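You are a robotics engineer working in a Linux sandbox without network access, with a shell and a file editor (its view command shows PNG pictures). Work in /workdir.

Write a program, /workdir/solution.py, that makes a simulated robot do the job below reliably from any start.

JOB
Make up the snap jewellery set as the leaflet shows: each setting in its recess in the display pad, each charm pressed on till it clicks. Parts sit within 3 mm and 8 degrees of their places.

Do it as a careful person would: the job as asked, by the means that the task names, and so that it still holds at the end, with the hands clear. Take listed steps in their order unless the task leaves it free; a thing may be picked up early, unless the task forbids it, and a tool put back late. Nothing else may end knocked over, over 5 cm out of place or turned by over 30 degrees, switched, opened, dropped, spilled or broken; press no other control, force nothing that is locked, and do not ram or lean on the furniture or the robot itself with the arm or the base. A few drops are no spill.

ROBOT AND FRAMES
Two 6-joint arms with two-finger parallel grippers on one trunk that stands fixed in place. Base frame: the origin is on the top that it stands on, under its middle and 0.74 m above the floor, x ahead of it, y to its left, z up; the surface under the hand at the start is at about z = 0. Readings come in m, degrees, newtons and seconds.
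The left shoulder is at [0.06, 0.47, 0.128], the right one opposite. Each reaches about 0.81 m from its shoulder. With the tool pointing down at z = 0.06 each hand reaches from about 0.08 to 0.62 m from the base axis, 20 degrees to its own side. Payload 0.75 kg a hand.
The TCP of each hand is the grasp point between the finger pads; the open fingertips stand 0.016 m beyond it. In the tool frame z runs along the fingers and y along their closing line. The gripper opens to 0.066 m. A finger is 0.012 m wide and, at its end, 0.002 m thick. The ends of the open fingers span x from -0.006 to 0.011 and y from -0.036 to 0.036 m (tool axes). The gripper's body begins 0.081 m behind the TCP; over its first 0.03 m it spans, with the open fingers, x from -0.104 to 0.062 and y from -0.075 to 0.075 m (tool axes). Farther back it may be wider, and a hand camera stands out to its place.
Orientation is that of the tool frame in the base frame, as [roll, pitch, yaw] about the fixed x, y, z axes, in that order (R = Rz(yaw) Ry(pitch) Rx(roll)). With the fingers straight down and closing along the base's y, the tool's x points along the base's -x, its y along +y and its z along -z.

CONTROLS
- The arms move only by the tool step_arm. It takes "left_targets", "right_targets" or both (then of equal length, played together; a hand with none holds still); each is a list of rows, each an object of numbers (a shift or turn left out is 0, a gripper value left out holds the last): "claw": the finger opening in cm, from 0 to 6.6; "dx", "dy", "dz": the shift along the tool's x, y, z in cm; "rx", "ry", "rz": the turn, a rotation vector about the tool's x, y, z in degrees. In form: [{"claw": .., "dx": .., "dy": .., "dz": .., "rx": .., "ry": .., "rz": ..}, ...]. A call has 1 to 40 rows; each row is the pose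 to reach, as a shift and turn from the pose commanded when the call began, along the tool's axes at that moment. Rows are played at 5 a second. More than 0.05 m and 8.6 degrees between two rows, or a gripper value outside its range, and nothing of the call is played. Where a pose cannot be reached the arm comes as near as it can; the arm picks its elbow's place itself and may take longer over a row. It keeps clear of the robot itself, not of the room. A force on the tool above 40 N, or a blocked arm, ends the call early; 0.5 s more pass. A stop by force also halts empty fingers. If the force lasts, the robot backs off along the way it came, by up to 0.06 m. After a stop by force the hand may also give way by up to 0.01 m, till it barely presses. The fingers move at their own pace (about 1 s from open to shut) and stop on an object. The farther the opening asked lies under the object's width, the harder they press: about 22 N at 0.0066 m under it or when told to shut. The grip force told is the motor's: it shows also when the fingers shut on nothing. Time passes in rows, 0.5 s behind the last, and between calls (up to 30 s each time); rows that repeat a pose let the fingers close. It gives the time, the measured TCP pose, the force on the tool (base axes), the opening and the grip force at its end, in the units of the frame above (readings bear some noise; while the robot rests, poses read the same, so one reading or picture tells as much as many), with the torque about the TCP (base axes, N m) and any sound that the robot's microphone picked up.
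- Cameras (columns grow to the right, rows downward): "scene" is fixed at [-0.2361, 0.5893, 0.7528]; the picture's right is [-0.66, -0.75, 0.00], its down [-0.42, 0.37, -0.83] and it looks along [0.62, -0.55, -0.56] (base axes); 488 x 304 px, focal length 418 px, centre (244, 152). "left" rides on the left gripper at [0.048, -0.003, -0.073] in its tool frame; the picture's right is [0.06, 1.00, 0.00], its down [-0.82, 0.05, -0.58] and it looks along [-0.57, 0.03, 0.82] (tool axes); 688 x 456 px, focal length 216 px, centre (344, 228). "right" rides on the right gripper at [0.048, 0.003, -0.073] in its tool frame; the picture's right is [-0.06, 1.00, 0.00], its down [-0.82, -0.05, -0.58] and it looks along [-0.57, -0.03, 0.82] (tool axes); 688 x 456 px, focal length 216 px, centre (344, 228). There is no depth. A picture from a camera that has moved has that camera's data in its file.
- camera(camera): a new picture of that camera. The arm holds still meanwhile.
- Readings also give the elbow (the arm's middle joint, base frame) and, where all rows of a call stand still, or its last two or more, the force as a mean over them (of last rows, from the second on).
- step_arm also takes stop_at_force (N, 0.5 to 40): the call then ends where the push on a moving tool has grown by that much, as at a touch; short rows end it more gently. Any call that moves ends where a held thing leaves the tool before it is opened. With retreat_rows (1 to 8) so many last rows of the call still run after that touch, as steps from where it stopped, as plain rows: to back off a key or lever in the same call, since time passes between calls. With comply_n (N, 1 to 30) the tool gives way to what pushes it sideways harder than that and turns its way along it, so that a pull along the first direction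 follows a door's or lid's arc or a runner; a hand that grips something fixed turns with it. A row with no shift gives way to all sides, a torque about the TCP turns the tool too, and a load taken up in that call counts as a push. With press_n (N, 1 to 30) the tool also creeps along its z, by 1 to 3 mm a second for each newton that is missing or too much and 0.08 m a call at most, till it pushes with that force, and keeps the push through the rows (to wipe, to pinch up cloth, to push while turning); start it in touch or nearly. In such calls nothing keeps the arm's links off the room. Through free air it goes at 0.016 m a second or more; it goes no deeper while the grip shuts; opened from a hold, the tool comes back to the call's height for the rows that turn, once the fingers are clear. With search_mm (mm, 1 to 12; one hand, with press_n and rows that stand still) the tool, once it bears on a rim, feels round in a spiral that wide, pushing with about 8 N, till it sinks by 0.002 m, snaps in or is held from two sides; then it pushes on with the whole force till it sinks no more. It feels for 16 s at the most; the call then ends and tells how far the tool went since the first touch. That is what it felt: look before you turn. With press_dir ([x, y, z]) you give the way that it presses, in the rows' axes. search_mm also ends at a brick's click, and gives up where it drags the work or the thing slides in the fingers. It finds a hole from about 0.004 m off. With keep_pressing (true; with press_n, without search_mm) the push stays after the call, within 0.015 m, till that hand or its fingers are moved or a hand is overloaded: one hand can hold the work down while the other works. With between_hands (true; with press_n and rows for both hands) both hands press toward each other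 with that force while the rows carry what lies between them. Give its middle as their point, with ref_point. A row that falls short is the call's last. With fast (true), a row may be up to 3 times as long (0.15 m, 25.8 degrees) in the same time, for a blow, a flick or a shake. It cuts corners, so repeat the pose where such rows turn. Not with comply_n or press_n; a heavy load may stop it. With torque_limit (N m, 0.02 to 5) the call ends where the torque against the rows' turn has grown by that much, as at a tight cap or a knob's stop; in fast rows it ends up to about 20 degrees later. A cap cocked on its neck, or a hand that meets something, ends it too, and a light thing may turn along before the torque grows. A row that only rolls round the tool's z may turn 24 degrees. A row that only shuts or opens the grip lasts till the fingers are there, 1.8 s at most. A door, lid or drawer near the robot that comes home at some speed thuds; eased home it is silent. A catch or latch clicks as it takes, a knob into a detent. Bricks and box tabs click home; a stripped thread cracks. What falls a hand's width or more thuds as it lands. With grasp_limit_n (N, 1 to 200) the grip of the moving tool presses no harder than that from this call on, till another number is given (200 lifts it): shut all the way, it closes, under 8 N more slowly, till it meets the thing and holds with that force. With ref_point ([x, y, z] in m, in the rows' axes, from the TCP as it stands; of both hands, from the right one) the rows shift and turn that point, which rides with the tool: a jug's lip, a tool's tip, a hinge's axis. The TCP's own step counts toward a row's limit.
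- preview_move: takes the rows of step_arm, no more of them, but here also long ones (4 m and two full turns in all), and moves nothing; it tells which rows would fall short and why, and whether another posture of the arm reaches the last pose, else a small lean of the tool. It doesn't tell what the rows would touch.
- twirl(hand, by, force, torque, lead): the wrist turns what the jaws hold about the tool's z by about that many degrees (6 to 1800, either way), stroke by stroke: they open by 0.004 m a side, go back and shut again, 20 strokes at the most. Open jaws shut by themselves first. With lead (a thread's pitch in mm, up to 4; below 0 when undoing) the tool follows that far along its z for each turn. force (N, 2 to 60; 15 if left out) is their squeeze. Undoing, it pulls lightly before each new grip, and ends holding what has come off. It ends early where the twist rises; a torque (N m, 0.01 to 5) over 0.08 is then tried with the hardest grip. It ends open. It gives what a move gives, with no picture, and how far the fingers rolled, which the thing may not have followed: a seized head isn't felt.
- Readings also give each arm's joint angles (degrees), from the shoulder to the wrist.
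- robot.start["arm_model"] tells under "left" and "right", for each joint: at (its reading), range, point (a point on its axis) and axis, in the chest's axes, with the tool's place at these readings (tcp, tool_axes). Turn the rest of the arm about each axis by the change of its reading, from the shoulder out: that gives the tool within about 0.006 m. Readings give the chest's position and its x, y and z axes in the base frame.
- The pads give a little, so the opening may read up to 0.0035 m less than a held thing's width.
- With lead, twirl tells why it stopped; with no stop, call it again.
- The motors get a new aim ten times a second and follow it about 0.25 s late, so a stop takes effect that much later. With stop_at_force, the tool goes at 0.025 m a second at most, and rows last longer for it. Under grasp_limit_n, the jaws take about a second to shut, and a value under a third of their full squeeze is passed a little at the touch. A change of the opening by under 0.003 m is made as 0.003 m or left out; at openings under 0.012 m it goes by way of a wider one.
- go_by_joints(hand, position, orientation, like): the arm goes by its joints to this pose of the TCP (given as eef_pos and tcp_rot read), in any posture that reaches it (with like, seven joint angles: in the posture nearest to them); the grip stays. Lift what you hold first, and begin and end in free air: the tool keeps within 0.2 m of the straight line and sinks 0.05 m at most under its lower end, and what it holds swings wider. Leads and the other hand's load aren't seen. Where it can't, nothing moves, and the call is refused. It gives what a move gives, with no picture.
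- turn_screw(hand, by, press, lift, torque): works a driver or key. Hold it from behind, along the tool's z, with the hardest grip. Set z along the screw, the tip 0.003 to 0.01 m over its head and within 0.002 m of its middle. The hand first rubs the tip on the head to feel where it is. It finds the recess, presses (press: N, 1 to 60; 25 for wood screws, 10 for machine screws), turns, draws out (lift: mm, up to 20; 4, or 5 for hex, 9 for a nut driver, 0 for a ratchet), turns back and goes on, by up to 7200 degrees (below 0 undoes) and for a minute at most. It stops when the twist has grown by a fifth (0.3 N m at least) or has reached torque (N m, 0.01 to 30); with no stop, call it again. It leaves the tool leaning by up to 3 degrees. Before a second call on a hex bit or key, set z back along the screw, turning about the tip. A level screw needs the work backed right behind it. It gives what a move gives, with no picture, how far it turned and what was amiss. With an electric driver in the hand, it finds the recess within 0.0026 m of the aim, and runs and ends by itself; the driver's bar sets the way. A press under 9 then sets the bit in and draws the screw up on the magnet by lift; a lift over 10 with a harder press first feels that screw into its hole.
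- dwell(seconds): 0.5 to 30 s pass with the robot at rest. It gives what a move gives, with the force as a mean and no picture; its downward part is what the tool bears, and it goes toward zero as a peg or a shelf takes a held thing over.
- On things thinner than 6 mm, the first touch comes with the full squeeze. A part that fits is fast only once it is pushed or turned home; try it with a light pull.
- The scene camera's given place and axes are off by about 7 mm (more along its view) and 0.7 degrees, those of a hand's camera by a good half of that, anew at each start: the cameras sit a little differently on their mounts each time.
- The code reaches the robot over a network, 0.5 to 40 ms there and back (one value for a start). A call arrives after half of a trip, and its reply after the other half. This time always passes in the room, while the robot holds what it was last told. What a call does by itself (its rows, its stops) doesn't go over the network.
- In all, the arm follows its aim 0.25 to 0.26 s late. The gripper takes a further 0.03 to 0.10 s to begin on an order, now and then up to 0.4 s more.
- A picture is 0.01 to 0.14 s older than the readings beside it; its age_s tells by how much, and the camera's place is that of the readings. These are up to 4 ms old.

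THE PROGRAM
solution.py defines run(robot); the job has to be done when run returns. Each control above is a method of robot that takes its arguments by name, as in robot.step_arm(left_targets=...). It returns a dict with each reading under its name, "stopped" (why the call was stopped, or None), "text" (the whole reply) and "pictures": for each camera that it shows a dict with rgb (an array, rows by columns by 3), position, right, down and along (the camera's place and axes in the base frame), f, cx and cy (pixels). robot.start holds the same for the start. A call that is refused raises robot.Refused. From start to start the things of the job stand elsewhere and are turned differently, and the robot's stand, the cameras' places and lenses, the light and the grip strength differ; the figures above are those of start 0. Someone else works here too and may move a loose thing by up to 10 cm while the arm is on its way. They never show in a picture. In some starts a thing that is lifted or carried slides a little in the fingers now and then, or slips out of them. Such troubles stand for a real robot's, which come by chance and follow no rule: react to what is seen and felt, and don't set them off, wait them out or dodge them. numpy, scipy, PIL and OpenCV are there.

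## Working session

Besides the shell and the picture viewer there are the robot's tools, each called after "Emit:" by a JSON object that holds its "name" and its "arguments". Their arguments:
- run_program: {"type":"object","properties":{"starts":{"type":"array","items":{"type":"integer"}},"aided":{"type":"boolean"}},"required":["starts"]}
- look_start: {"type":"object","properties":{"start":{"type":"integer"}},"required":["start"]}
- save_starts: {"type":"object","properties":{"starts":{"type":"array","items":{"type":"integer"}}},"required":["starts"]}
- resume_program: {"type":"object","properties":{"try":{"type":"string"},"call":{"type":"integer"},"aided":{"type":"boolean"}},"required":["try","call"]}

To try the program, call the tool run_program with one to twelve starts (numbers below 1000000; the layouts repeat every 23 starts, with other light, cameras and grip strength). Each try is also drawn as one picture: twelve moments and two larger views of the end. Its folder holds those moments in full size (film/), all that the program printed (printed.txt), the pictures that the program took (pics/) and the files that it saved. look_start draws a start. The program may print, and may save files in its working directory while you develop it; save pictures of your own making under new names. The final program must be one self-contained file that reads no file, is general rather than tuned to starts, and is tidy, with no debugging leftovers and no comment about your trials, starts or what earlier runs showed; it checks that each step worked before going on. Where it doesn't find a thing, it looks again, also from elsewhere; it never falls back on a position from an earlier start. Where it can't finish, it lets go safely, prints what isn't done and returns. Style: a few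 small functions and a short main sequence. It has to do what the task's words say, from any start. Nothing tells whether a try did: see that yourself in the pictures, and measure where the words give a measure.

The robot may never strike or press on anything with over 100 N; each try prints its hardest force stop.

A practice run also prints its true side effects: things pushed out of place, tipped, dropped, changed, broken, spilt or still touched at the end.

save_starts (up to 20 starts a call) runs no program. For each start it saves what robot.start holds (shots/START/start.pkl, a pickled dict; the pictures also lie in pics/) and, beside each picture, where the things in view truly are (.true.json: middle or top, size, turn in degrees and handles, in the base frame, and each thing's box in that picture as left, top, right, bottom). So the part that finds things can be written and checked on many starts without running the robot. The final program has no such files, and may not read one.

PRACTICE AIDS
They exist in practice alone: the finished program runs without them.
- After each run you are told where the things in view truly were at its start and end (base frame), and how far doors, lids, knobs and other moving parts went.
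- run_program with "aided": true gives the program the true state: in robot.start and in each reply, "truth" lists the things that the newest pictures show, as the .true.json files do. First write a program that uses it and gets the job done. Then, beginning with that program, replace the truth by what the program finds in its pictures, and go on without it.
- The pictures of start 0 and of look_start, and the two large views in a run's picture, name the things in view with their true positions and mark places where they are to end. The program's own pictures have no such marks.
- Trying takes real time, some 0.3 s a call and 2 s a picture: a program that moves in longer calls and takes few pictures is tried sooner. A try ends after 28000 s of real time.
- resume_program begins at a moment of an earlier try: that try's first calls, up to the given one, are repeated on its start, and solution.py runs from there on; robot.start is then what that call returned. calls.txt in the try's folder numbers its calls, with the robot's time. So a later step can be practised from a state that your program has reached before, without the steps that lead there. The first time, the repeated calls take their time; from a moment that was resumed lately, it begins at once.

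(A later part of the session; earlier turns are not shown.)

Emit:
{"name": "run_program", "arguments": {"starts": [0,7,17,4], "aided": true}}

```text
start 0: the program ran to its end; ended at 87 s after 100 calls; force stops 0; side effects: none; picture: runs/005_start0/film.png
truly, at the start (base frame, m): hair slide middle [0.479, 0.023, 0.006], turned -94.0 degrees; long pendant middle [0.382, 0.059, 0.006], turned -93.0 degrees; heart brooch middle [0.308, -0.022, 0.006], turned -88.0 degrees; drop earring middle [0.237, 0.069, 0.006], turned -23.0 degrees; drop earring middle [0.296, 0.052, 0.006], turned 165.0 degrees; pink snap charm middle [0.207, -0.259, 0.006], turned -89.0 degrees; white snap charm middle [0.096, -0.333, 0.006], turned 21.0 degrees; blue snap charm middle [0.412, -0.377, 0.006], turned 175.0 degrees; pink snap charm middle [0.564, -0.446, 0.006], turned -162.0 degrees; green snap charm middle [0.496, -0.373, 0.006], turned 27.0 degrees; white snap charm middle [0.195, -0.537, 0.006], turned 66.0 degrees; pink snap charm middle [0.25, -0.049, 0.006], turned 146.0 degrees; blue snap charm middle [0.222, -0.429, 0.006], turned 148.0 degrees; green snap charm middle [0.184, -0.165, 0.006], turned -11.0 degrees; white snap charm middle [0.355, -0.543, 0.006], turned -116.0 degrees; yellow snap charm middle [0.313, -0.487, 0.006], turned -149.0 degrees
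truly, at the end (base frame, m): hair slide middle [0.479, 0.023, 0.006], turned -94.0 degrees; long pendant middle [0.382, 0.059, 0.006], turned -93.0 degrees; heart brooch middle [0.308, -0.022, 0.006], turned -88.0 degrees; drop earring middle [0.237, 0.069, 0.006], turned -23.0 degrees; drop earring middle [0.296, 0.052, 0.006], turned 165.0 degrees; pink snap charm middle [0.207, -0.259, 0.006], turned -89.0 degrees; white snap charm middle [0.096, -0.333, 0.006], turned 21.0 degrees; blue snap charm middle [0.412, -0.377, 0.006], turned 175.0 degrees; pink snap charm middle [0.564, -0.446, 0.006], turned -162.0 degrees; green snap charm middle [0.496, -0.373, 0.006], turned 27.0 degrees; white snap charm middle [0.195, -0.537, 0.006], turned 66.0 degrees; pink snap charm middle [0.25, -0.049, 0.006], turned 146.0 degrees; blue snap charm middle [0.222, -0.429, 0.006], turned 148.0 degrees; green snap charm middle [0.184, -0.165, 0.006], turned -11.0 degrees; white snap charm middle [0.355, -0.543, 0.006], turned -116.0 degrees; yellow snap charm middle [0.313, -0.487, 0.006], turned -149.0 degrees
refused [0.4, -0.02, 0.22] [180.0, 0.0, 180.0] it found no way there; nothing moved
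140.17559504508972

start 7: the program ran to its end; ended at 84 s after 100 calls; force stops 0; side effects: none; picture: runs/005_start7/film.png
truly, at the start (base frame, m): hair slide middle [0.604, 0.088, 0.006], turned 31.0 degrees; long pendant middle [0.437, -0.015, 0.006], turned -64.0 degrees; heart brooch middle [0.324, 0.012, 0.006], turned 105.0 degrees; drop earring middle [0.175, 0.08, 0.006], turned -112.0 degrees; drop earring middle [0.129, -0.031, 0.006], turned 55.0 degrees; pink snap charm middle [0.495, -0.218, 0.006], turned 111.0 degrees; white snap charm middle [0.597, -0.474, 0.006], turned 151.0 degrees; blue snap charm middle [0.362, -0.376, 0.006], turned -123.0 degrees; pink snap charm middle [0.228, -0.465, 0.006], turned -115.0 degrees; green snap charm middle [0.175, -0.161, 0.006], turned -105.0 degrees; white snap charm middle [0.296, -0.347, 0.006], turned -74.0 degrees; pink snap charm middle [0.336, -0.468, 0.006], turned -157.0 degrees; blue snap charm middle [0.315, -0.387, 0.006], turned -76.0 degrees; green snap charm middle [0.246, -0.308, 0.006], turned -45.0 degrees; white snap charm middle [0.423, -0.478, 0.006], turned 58.0 degrees; yellow snap charm middle [0.467, -0.35, 0.006], turned 43.0 degrees
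truly, at the end (base frame, m): hair slide middle [0.604, 0.088, 0.006], turned 31.0 degrees; long pendant middle [0.437, -0.015, 0.006], turned -64.0 degrees; heart brooch middle [0.324, 0.012, 0.006], turned 105.0 degrees; drop earring middle [0.175, 0.08, 0.006], turned -112.0 degrees; drop earring middle [0.129, -0.031, 0.006], turned 55.0 degrees; pink snap charm middle [0.495, -0.218, 0.006], turned 111.0 degrees; white snap charm middle [0.597, -0.474, 0.006], turned 151.0 degrees; blue snap charm middle [0.362, -0.376, 0.006], turned -123.0 degrees; pink snap charm middle [0.228, -0.465, 0.006], turned -115.0 degrees; green snap charm middle [0.175, -0.161, 0.006], turned -105.0 degrees; white snap charm middle [0.296, -0.347, 0.006], turned -74.0 degrees; pink snap charm middle [0.336, -0.468, 0.006], turned -157.0 degrees; blue snap charm middle [0.315, -0.387, 0.006], turned -76.0 degrees; green snap charm middle [0.246, -0.308, 0.006], turned -45.0 degrees; yellow snap charm middle [0.467, -0.35, 0.006], turned 43.0 degrees; yellow snap charm middle [0.412, -0.338, 0.006], turned 55.0 degrees
refused [0.4, -0.02, 0.22] [180.0, 0.0, 180.0] it found no way there; nothing moved
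137.23041987419128

start 17: the program ran to its end; ended at 84 s after 100 calls; force stops 0; side effects: none; picture: runs/005_start17/film.png
truly, at the start (base frame, m): hair slide middle [0.495, -0.002, 0.006], turned -86.0 degrees; long pendant middle [0.414, 0.023, 0.006], turned -36.0 degrees; heart brooch middle [0.113, 0.048, 0.006], turned 150.0 degrees; drop earring middle [0.116, -0.072, 0.006], turned 0.0 degrees; drop earring middle [0.205, 0.014, 0.006], turned -75.0 degrees; pink snap charm middle [0.39, -0.431, 0.006], turned 85.0 degrees; white snap charm middle [0.496, -0.322, 0.006], turned 165.0 degrees; blue snap charm middle [0.147, -0.271, 0.006], turned 109.0 degrees; pink snap charm middle [0.194, -0.554, 0.006], turned -120.0 degrees; green snap charm middle [0.22, -0.054, 0.006], turned 112.0 degrees; white snap charm middle [0.18, -0.446, 0.006], turned -134.0 degrees; pink snap charm middle [0.512, -0.444, 0.006], turned 26.0 degrees; blue snap charm middle [0.279, -0.424, 0.006], turned 135.0 degrees; green snap charm middle [0.489, -0.203, 0.006], turned 66.0 degrees; white snap charm middle [0.432, -0.567, 0.006], turned -15.0 degrees; yellow snap charm middle [0.355, -0.4, 0.006], turned -90.0 degrees
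truly, at the end (base frame, m): hair slide middle [0.495, -0.002, 0.006], turned -86.0 degrees; long pendant middle [0.414, 0.023, 0.006], turned -36.0 degrees; heart brooch middle [0.113, 0.048, 0.006], turned 150.0 degrees; drop earring middle [0.116, -0.072, 0.006], turned 0.0 degrees; drop earring middle [0.205, 0.014, 0.006], turned -75.0 degrees; white snap charm middle [0.496, -0.322, 0.006], turned 165.0 degrees; blue snap charm middle [0.147, -0.271, 0.006], turned 109.0 degrees; pink snap charm middle [0.194, -0.554, 0.006], turned -120.0 degrees; green snap charm middle [0.22, -0.054, 0.006], turned 112.0 degrees; white snap charm middle [0.18, -0.446, 0.006], turned -134.0 degrees; pink snap charm middle [0.512, -0.444, 0.006], turned 26.0 degrees; blue snap charm middle [0.279, -0.424, 0.006], turned 135.0 degrees; green snap charm middle [0.489, -0.203, 0.006], turned 66.0 degrees; white snap charm middle [0.432, -0.567, 0.006], turned -15.0 degrees; yellow snap charm middle [0.355, -0.4, 0.006], turned -90.0 degrees; yellow snap charm middle [0.251, -0.308, 0.006], turned -66.0 degrees
refused [0.4, -0.02, 0.22] [180.0, 0.0, 180.0] it found no way there; nothing moved
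137.05614709854126

start 4: the program ran to its end; ended at 85 s after 100 calls; force stops 0; side effects: none; picture: runs/005_start4/film.png
truly, at the start (base frame, m): hair slide middle [0.404, 0.003, 0.006], turned 95.0 degrees; long pendant middle [0.223, -0.009, 0.006], turned 26.0 degrees; heart brooch middle [0.317, 0.024, 0.006], turned 95.0 degrees; drop earring middle [0.056, -0.195, 0.006], turned 89.0 degrees; drop earring middle [0.185, -0.402, 0.006], turned 104.0 degrees; pink snap charm middle [0.119, -0.099, 0.006], turned 75.0 degrees; white snap charm middle [0.107, -0.306, 0.006], turned 79.0 degrees; blue snap charm middle [0.122, -0.213, 0.006], turned -123.0 degrees; pink snap charm middle [0.279, -0.476, 0.006], turned 69.0 degrees; green snap charm middle [0.36, -0.393, 0.006], turned -94.0 degrees; white snap charm middle [0.231, -0.34, 0.006], turned -88.0 degrees; pink snap charm middle [0.395, -0.293, 0.006], turned -70.0 degrees; blue snap charm middle [0.42, -0.223, 0.006], turned -5.0 degrees; green snap charm middle [0.176, -0.45, 0.006], turned 0.0 degrees; white snap charm middle [0.283, -0.371, 0.006], turned -97.0 degrees; yellow snap charm middle [0.374, -0.351, 0.006], turned 10.0 degrees
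truly, at the end (base frame, m): hair slide middle [0.404, 0.003, 0.006], turned 95.0 degrees; long pendant middle [0.223, -0.009, 0.006], turned 26.0 degrees; heart brooch middle [0.317, 0.024, 0.006], turned 95.0 degrees; drop earring middle [0.056, -0.195, 0.006], turned 89.0 degrees; drop earring middle [0.185, -0.402, 0.006], turned 104.0 degrees; pink snap charm middle [0.119, -0.099, 0.006], turned 75.0 degrees; white snap charm middle [0.107, -0.306, 0.006], turned 79.0 degrees; blue snap charm middle [0.122, -0.213, 0.006], turned -123.0 degrees; pink snap charm middle [0.279, -0.476, 0.006], turned 69.0 degrees; green snap charm middle [0.36, -0.393, 0.006], turned -94.0 degrees; white snap charm middle [0.231, -0.34, 0.006], turned -88.0 degrees; pink snap charm middle [0.395, -0.293, 0.006], turned -70.0 degrees; blue snap charm middle [0.42, -0.223, 0.006], turned -5.0 degrees; green snap charm middle [0.176, -0.45, 0.006], turned 0.0 degrees; white snap charm middle [0.283, -0.371, 0.006], turned -97.0 degrees; yellow snap charm middle [0.374, -0.351, 0.006], turned 10.0 degrees
refused [0.4, -0.02, 0.22] [180.0, 0.0, 180.0] it found no way there; nothing moved
144.57079553604126
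```

```bash
cd /workdir; ls runs; cat runs/*/printed.txt | grep -E "refused|^[0-9.]+$" | tail
```

```text
002_start1
004_start0
005_start0
005_start17
005_start4
005_start7
refused [0.4, -0.02, 0.22] [180.0, 0.0, 180.0] it found no way there; nothing moved
140.17559504508972
refused [0.4, -0.02, 0.22] [180.0, 0.0, 180.0] it found no way there; nothing moved
137.05614709854126
refused [0.4, -0.02, 0.22] [180.0, 0.0, 180.0] it found no way there; nothing moved
144.57079553604126
refused [0.4, -0.02, 0.22] [180.0, 0.0, 180.0] it found no way there; nothing moved
137.23041987419128
```

```bash
cd /workdir; cat > tools.py <<'E'
import pickle,cv2,numpy as np
np.set_printoptions(precision=4,suppress=True,linewidth=200)
def mont(ims,cols,name,scale=1.0,flip=False,labels=None):
    ims=[np.ascontiguousarray(i[::-1,::-1]) if flip else i.copy() for i in ims]
    ims=[cv2.cvtColor(i,cv2.COLOR_GRAY2RGB) if i.ndim==2 else i for i in ims]
    if scale!=1: ims=[cv2.resize(i,None,fx=scale,fy=scale,interpolation=cv2.INTER_AREA if scale<1 else cv2.INTER_CUBIC) for i in ims]
    h=max(i.shape[0] for i in ims); w=max(i.shape[1] for i in ims)
    ims=[cv2.copyMakeBorder(i,0,h-i.shape[0],0,w-i.shape[1],cv2.BORDER_CONSTANT) for i in ims]
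    if labels is not None:
        for i,l in zip(ims,labels): cv2.putText(i,str(l),(3,14),0,0.45,(255,0,0),1,cv2.LINE_AA)
    while len(ims)%cols: ims.append(np.zeros_like(ims[0]))
    m=np.vstack([np.hstack(ims[i:i+cols]) for i in range(0,len(ims),cols)])
    cv2.imwrite(f'/workdir/v/{name}.png',m[...,::-1])
def load(run): return pickle.load(open(f'/workdir/runs/{run}/log.pkl','rb'))
E
python3 -c "
from tools import *
L=load('005_start0')
ims=[l[3]['pictures']['right']['rgb'] for l in L[1:]]
idx=[0,2,4,5,7,8,10,11,15,17,29,30,31,32,33,28]
mont([ims[i] for i in idx],4,'a',0.72,labels=idx)
print(len(ims))
"
```

```text
35
```

View /workdir/v/a.png

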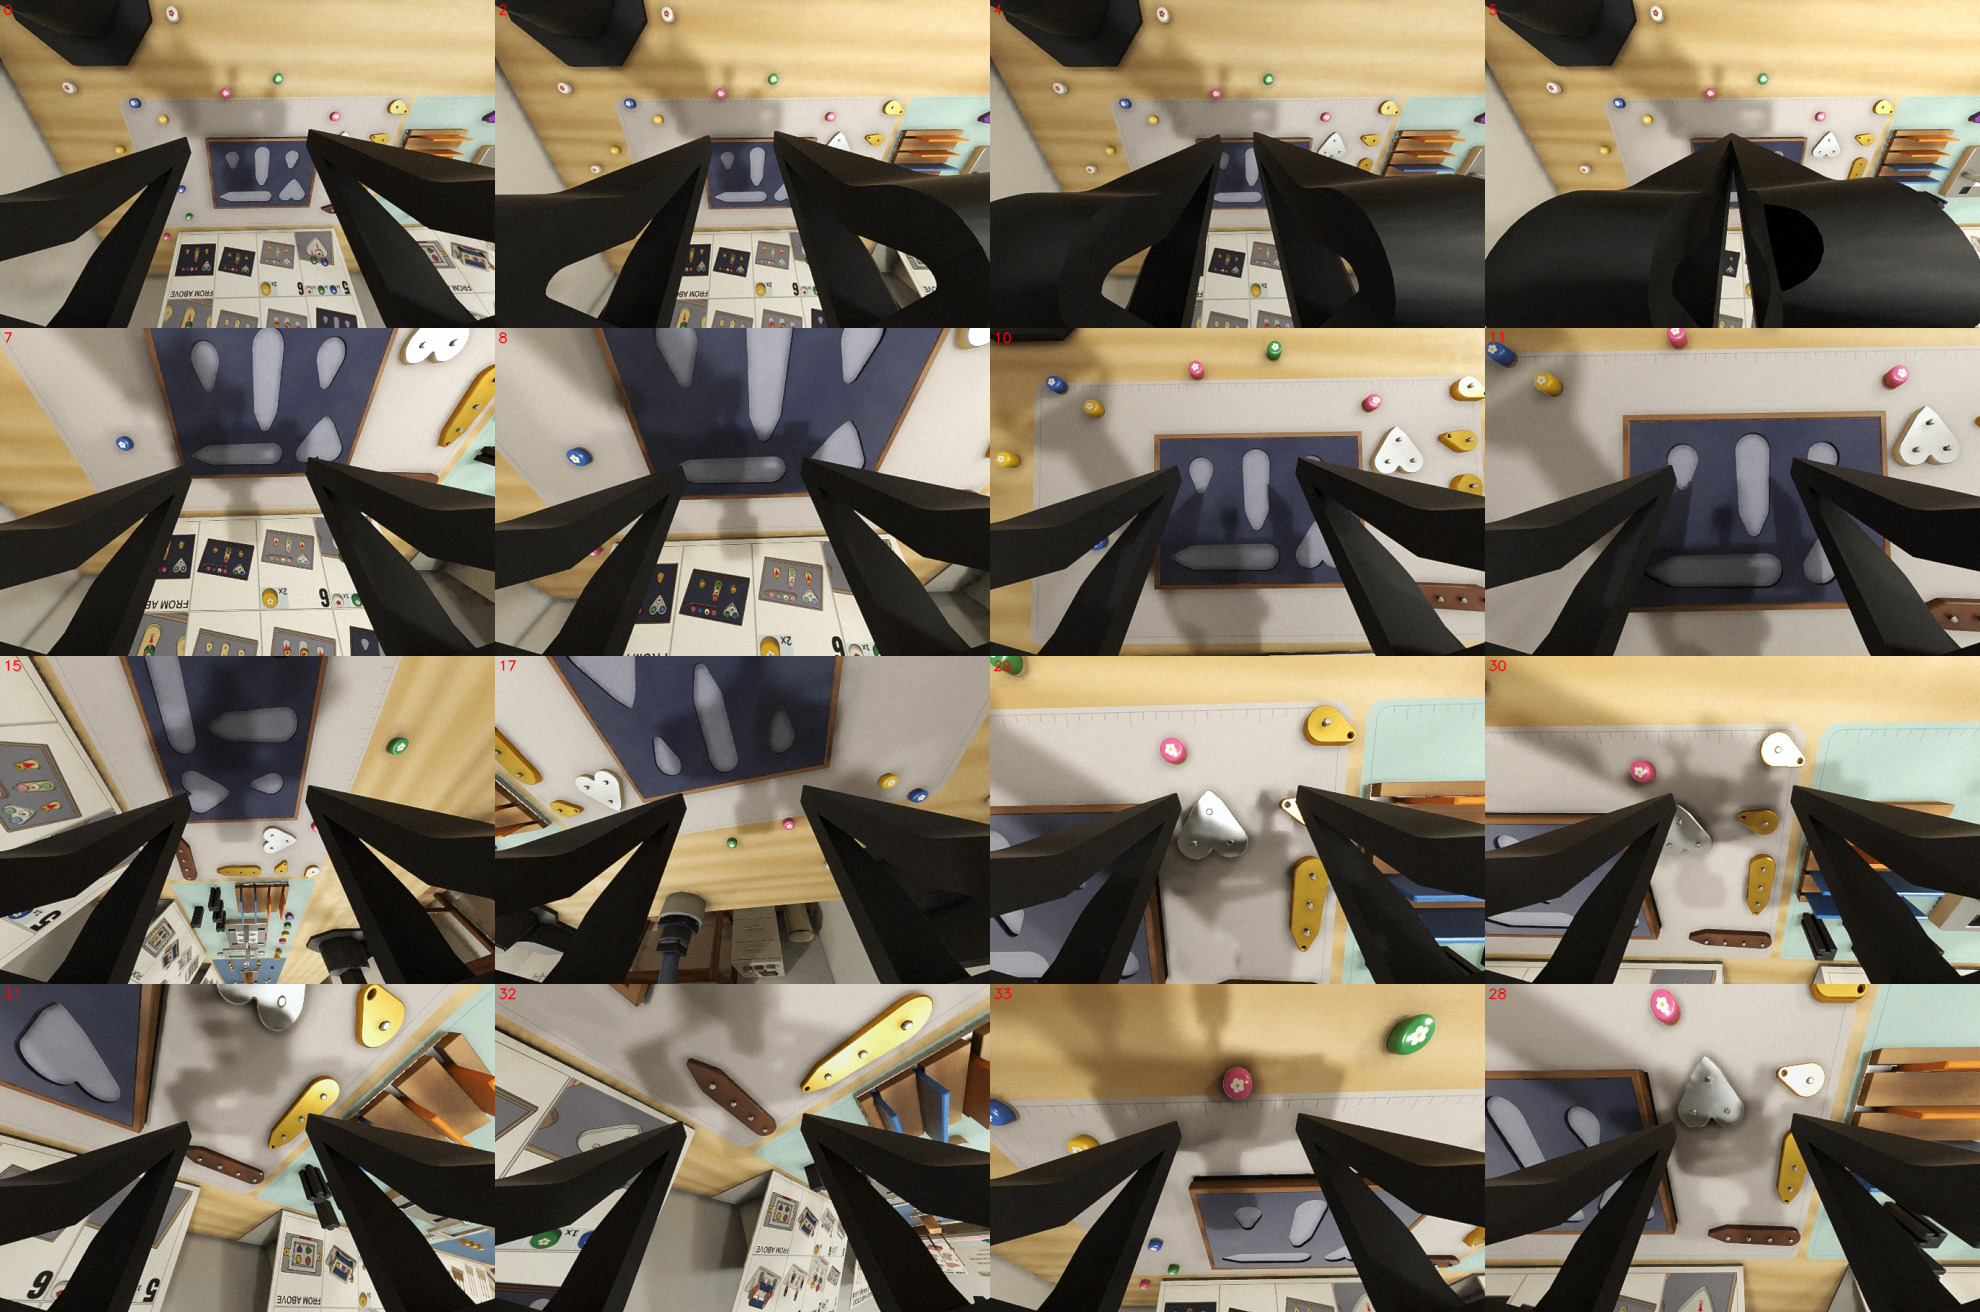

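```bash
cd /workdir; cat > m1.py <<'E'
from tools import *
L=load('005_start0')
P=[l[3]['pictures']['right'] for l in L[1:]]
im=P[10]['rgb']
c=np.array([[165,107],[371,104],[370,259],[165,260]])/0.72
crops=[cv2.resize(im[int(y)-10:int(y)+10,int(x)-10:int(x)+10],None,fx=12,fy=12,interpolation=cv2.INTER_NEAREST) for x,y in c]
big=cv2.resize(P[11]['rgb'][100:410,170:640],None,fx=3.6,fy=3.6,interpolation=cv2.INTER_CUBIC)
mont([big],1,'a')
E
python3 m1.py
```

```text
(no output)
```

View /workdir/v/a.png

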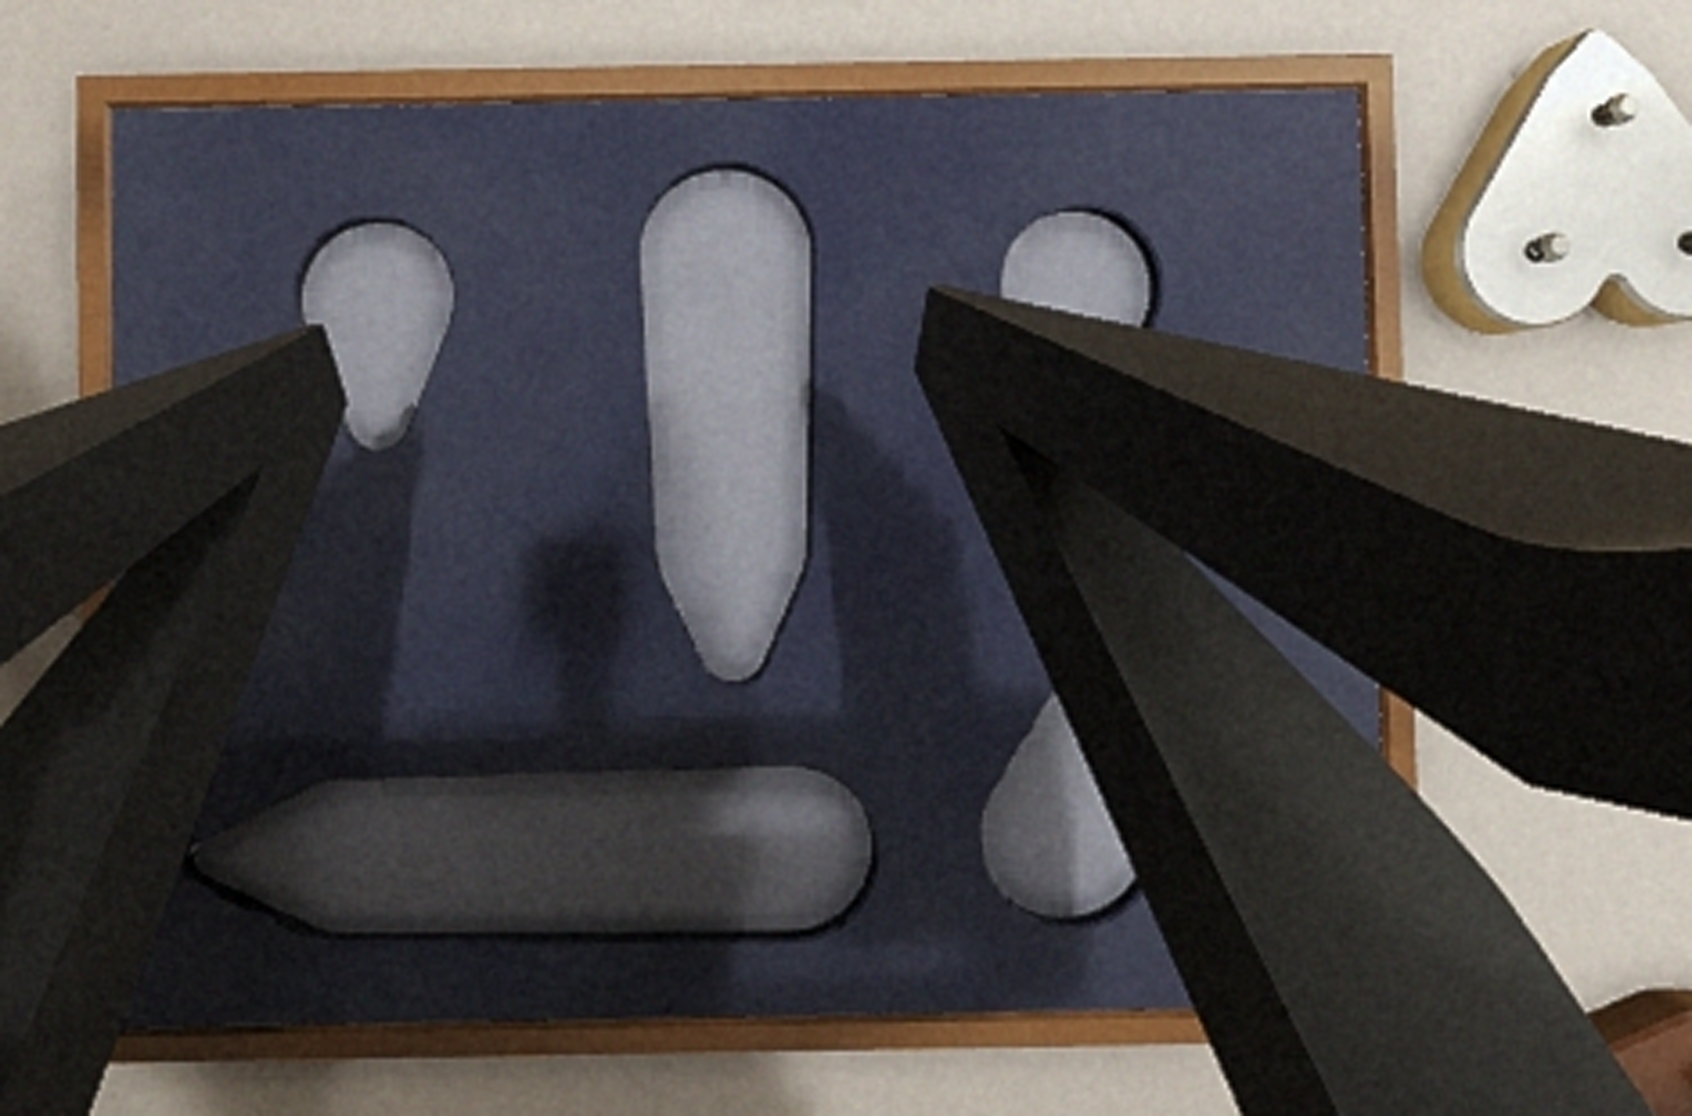

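```bash
cd /workdir; cat > m2.py <<'E'
from tools import *
import json
from scipy.spatial.transform import Rotation as Rot
from scipy.optimize import least_squares
L=load('005_start0')
P=[l[3]['pictures']['right'] for l in L[1:]]
T=json.load(open('shots/0/pics/000_scene.true.json'))['things']
ch=[(t['name'].split()[0],np.array(t['centre'][:2]+[0.011])) for t in T if 'charm' in t['name']]
def Rp(p): return np.array([p['right'],p['down'],p['along']]),np.array(p['position'])
def proj(R,c,X):
    q=(X-c)@R.T; return q[...,:2]/q[...,2:]*216.5+[344,228]
ims=[]
for i in (0,10,11,14):
    im=P[i]['rgb'].copy(); R,c=Rp(P[i])
    for n,X in ch:
        u=proj(R,c,X); cv2.circle(im,tuple(int(v) for v in u),3,(255,0,0),-1)
    ims.append(im)
mont(ims,2,'a',1.3)
E
python3 m2.py
```

```text
(no output)
```

View /workdir/v/a.png

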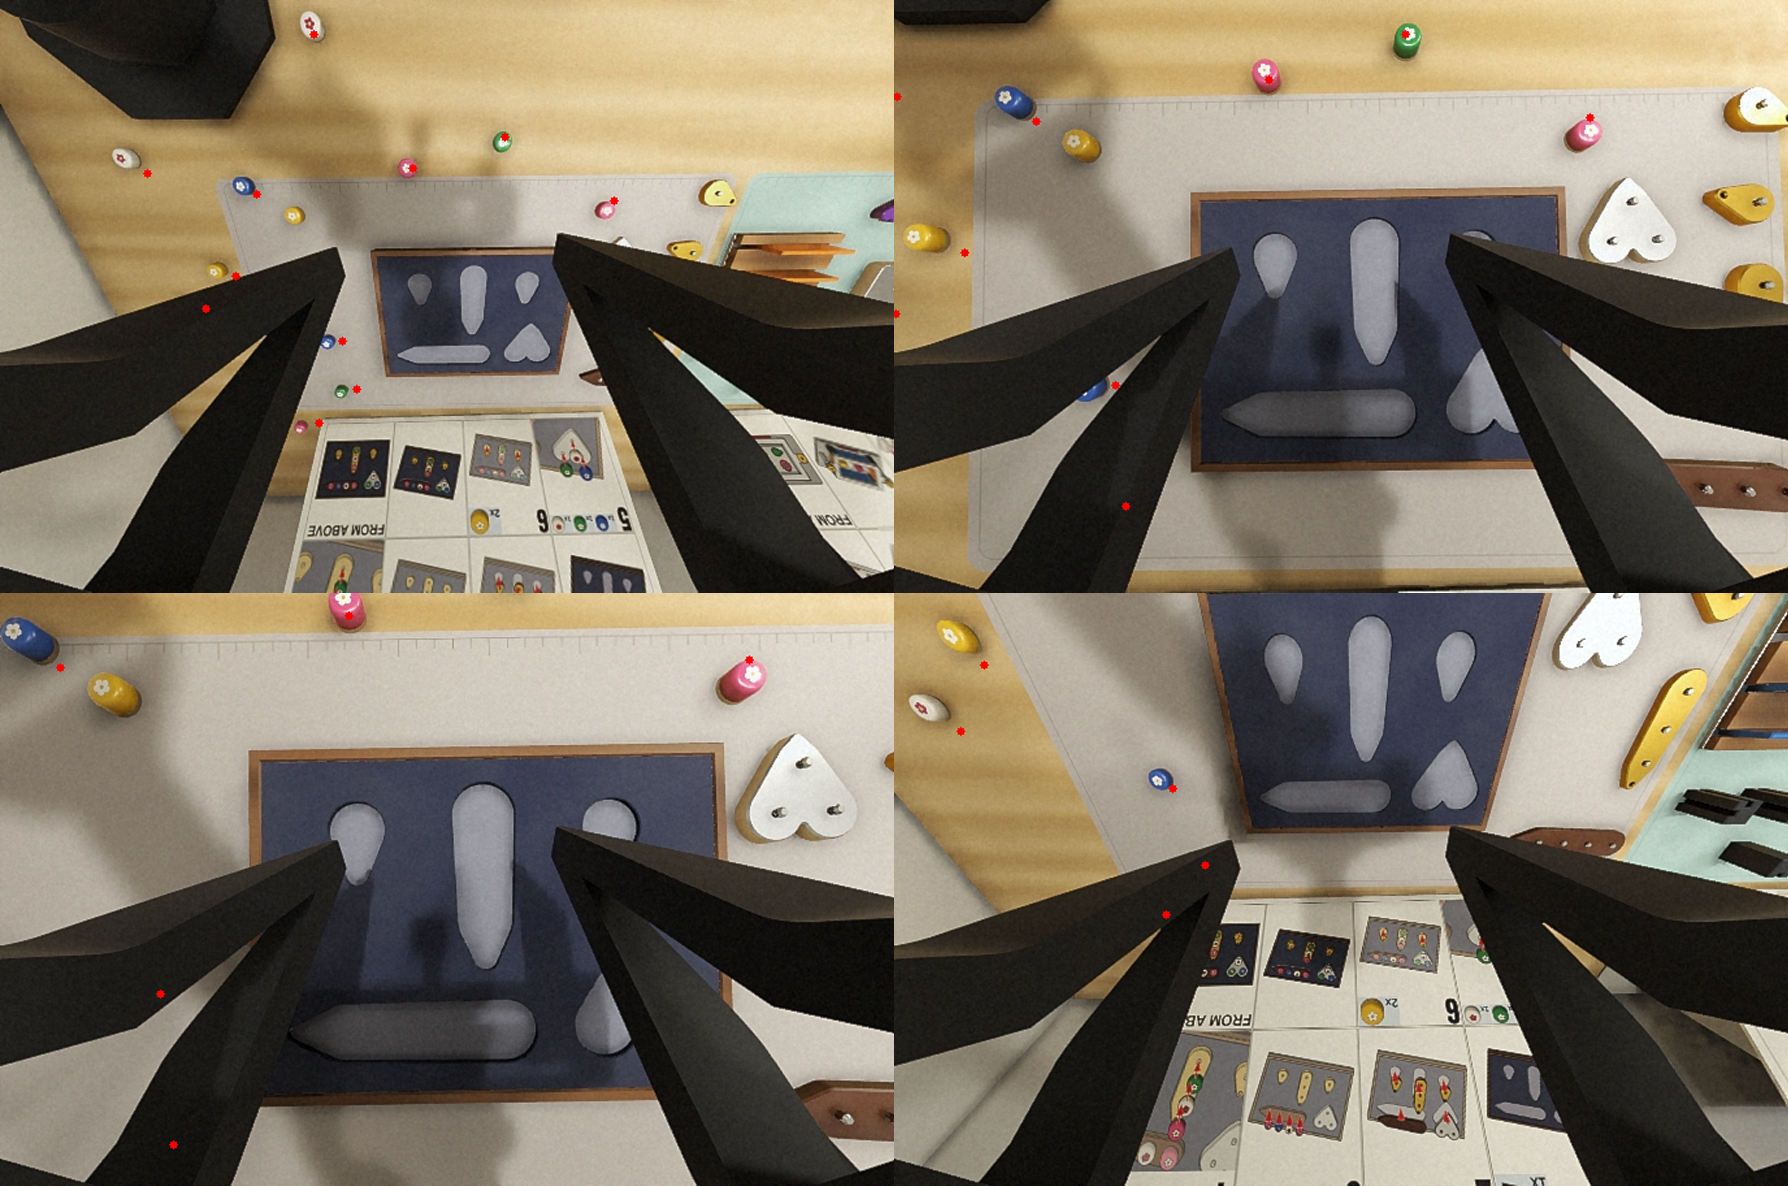

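```bash
cd /workdir; cat > m3.py <<'E'
exec(open('m2.py').read().split('ims=[]')[0])
K={'w1':(0.096,-0.333),'w2':(0.195,-0.537),'b1':(0.222,-0.429),'p1':(0.207,-0.259),'g1':(0.184,-0.165),'p2':(0.25,-0.049),'y1':(0.313,-0.487),'b2':(0.412,-0.377),'g2':(0.496,-0.373),'p3':(0.564,-0.446),'w3':(0.355,-0.543)}
obs={0:((0,0),{'w1':(310,23),'w2':(121,158),'b1':(241,185),'yu':(293,215),'p1':(407,168),'g1':(503,142),'p2':(606,210),'y1':(215,271),'b2':(327,342),'g2':(341,392),'p3':(300,427),'c0':(372,251),'c2':(559,374),'c3':(387,376)}),
10:((894,0),{'b1':(1005,96),'yu':(1074,139),'p1':(1265,70),'g1':(1409,34),'p2':(1590,131),'y1':(912,236),'c0':(1191,193),'c1':(1564,187),'c3':(1191,471)}),
11:((0,593),{'b1':(14,631),'yu':(102,686),'p1':(344,598),'p2':(753,676),'c0':(249,751),'c1':(724,743)}),
14:((894,593),{'y1':(953,634),'w3':(924,708),'b2':(1158,779),'c3':(1247,833),'c2':(1483,829)})}
ids=list(obs)
def unpack(x):
    pts={k:np.array([*v,0.011]) for k,v in K.items()}
    pts['yu']=np.array([x[0],x[1],0.011])
    cx,cy,cz,a,W,H=x[2:8]
    for k,(sx,sy) in enumerate([(-1,-1),(-1,1),(1,1),(1,-1)]):
        pts[f'c{k}']=np.array([cx+np.cos(a)*sx*H/2-np.sin(a)*sy*W/2,cy+np.sin(a)*sx*H/2+np.cos(a)*sy*W/2,cz])
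    cams={}
    for j,i in enumerate(ids):
        R,c=Rp(P[i]); d=x[8+6*j:14+6*j]
        cams[i]=(Rot.from_rotvec(d[:3]).as_matrix()@R,c+d[3:])
    return pts,cams
def res(x):
    pts,cams=unpack(x); r=[]
    for i,(off,o) in obs.items():
        for k,u in o.items(): r+=list(proj(*cams[i],pts[k])-((np.array(u)-off)/1.3))
    return np.array(r)
x0=np.r_[0.25,-0.37,0.37,-0.2,0.02,0,0.23,0.17,np.zeros(24)]
s=least_squares(res,x0); print(s.x[:8],s.x[8:].reshape(-1,6),np.abs(s.fun).max(),s.fun.std())
pts,cams=unpack(s.x)
pickle.dump((s.x[2:8],cams),open('ba0.pkl','wb'))
cx,cy,cz,a,W,H=s.x[2:8]
def ortho(im,R,c,z,res=0.00025):
    xs=np.arange(0.095,-0.095,-res); ys=np.arange(0.125,-0.125,-res)
    X,Y=np.meshgrid(xs,ys,indexing='ij')
    Pw=np.stack([cx+np.cos(a)*X-np.sin(a)*Y,cy+np.sin(a)*X+np.cos(a)*Y,np.full_like(X,z)],-1)
    u=proj(R,c,Pw).astype(np.float32)-0.5
    return cv2.remap(im,u[...,0],u[...,1],cv2.INTER_CUBIC)
mont([ortho(P[i]['rgb'],*cams[i],cz) for i in (11,14)],2,'a')
E
python3 m3.py
```

```text
[ 0.2512 -0.3834  0.3749 -0.1875  0.0183  0.003   0.2311  0.1712] [[-0.008  -0.0462  0.0325  0.0012 -0.0049 -0.0067]
 [-0.0084 -0.0473  0.0393 -0.0018 -0.0031 -0.009 ]
 [-0.0092 -0.0437  0.0385 -0.0021 -0.0022 -0.0092]
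 [-0.0046 -0.0409  0.0317  0.0036 -0.0023 -0.0059]] 1.22842858825042 0.40184290871539835
```

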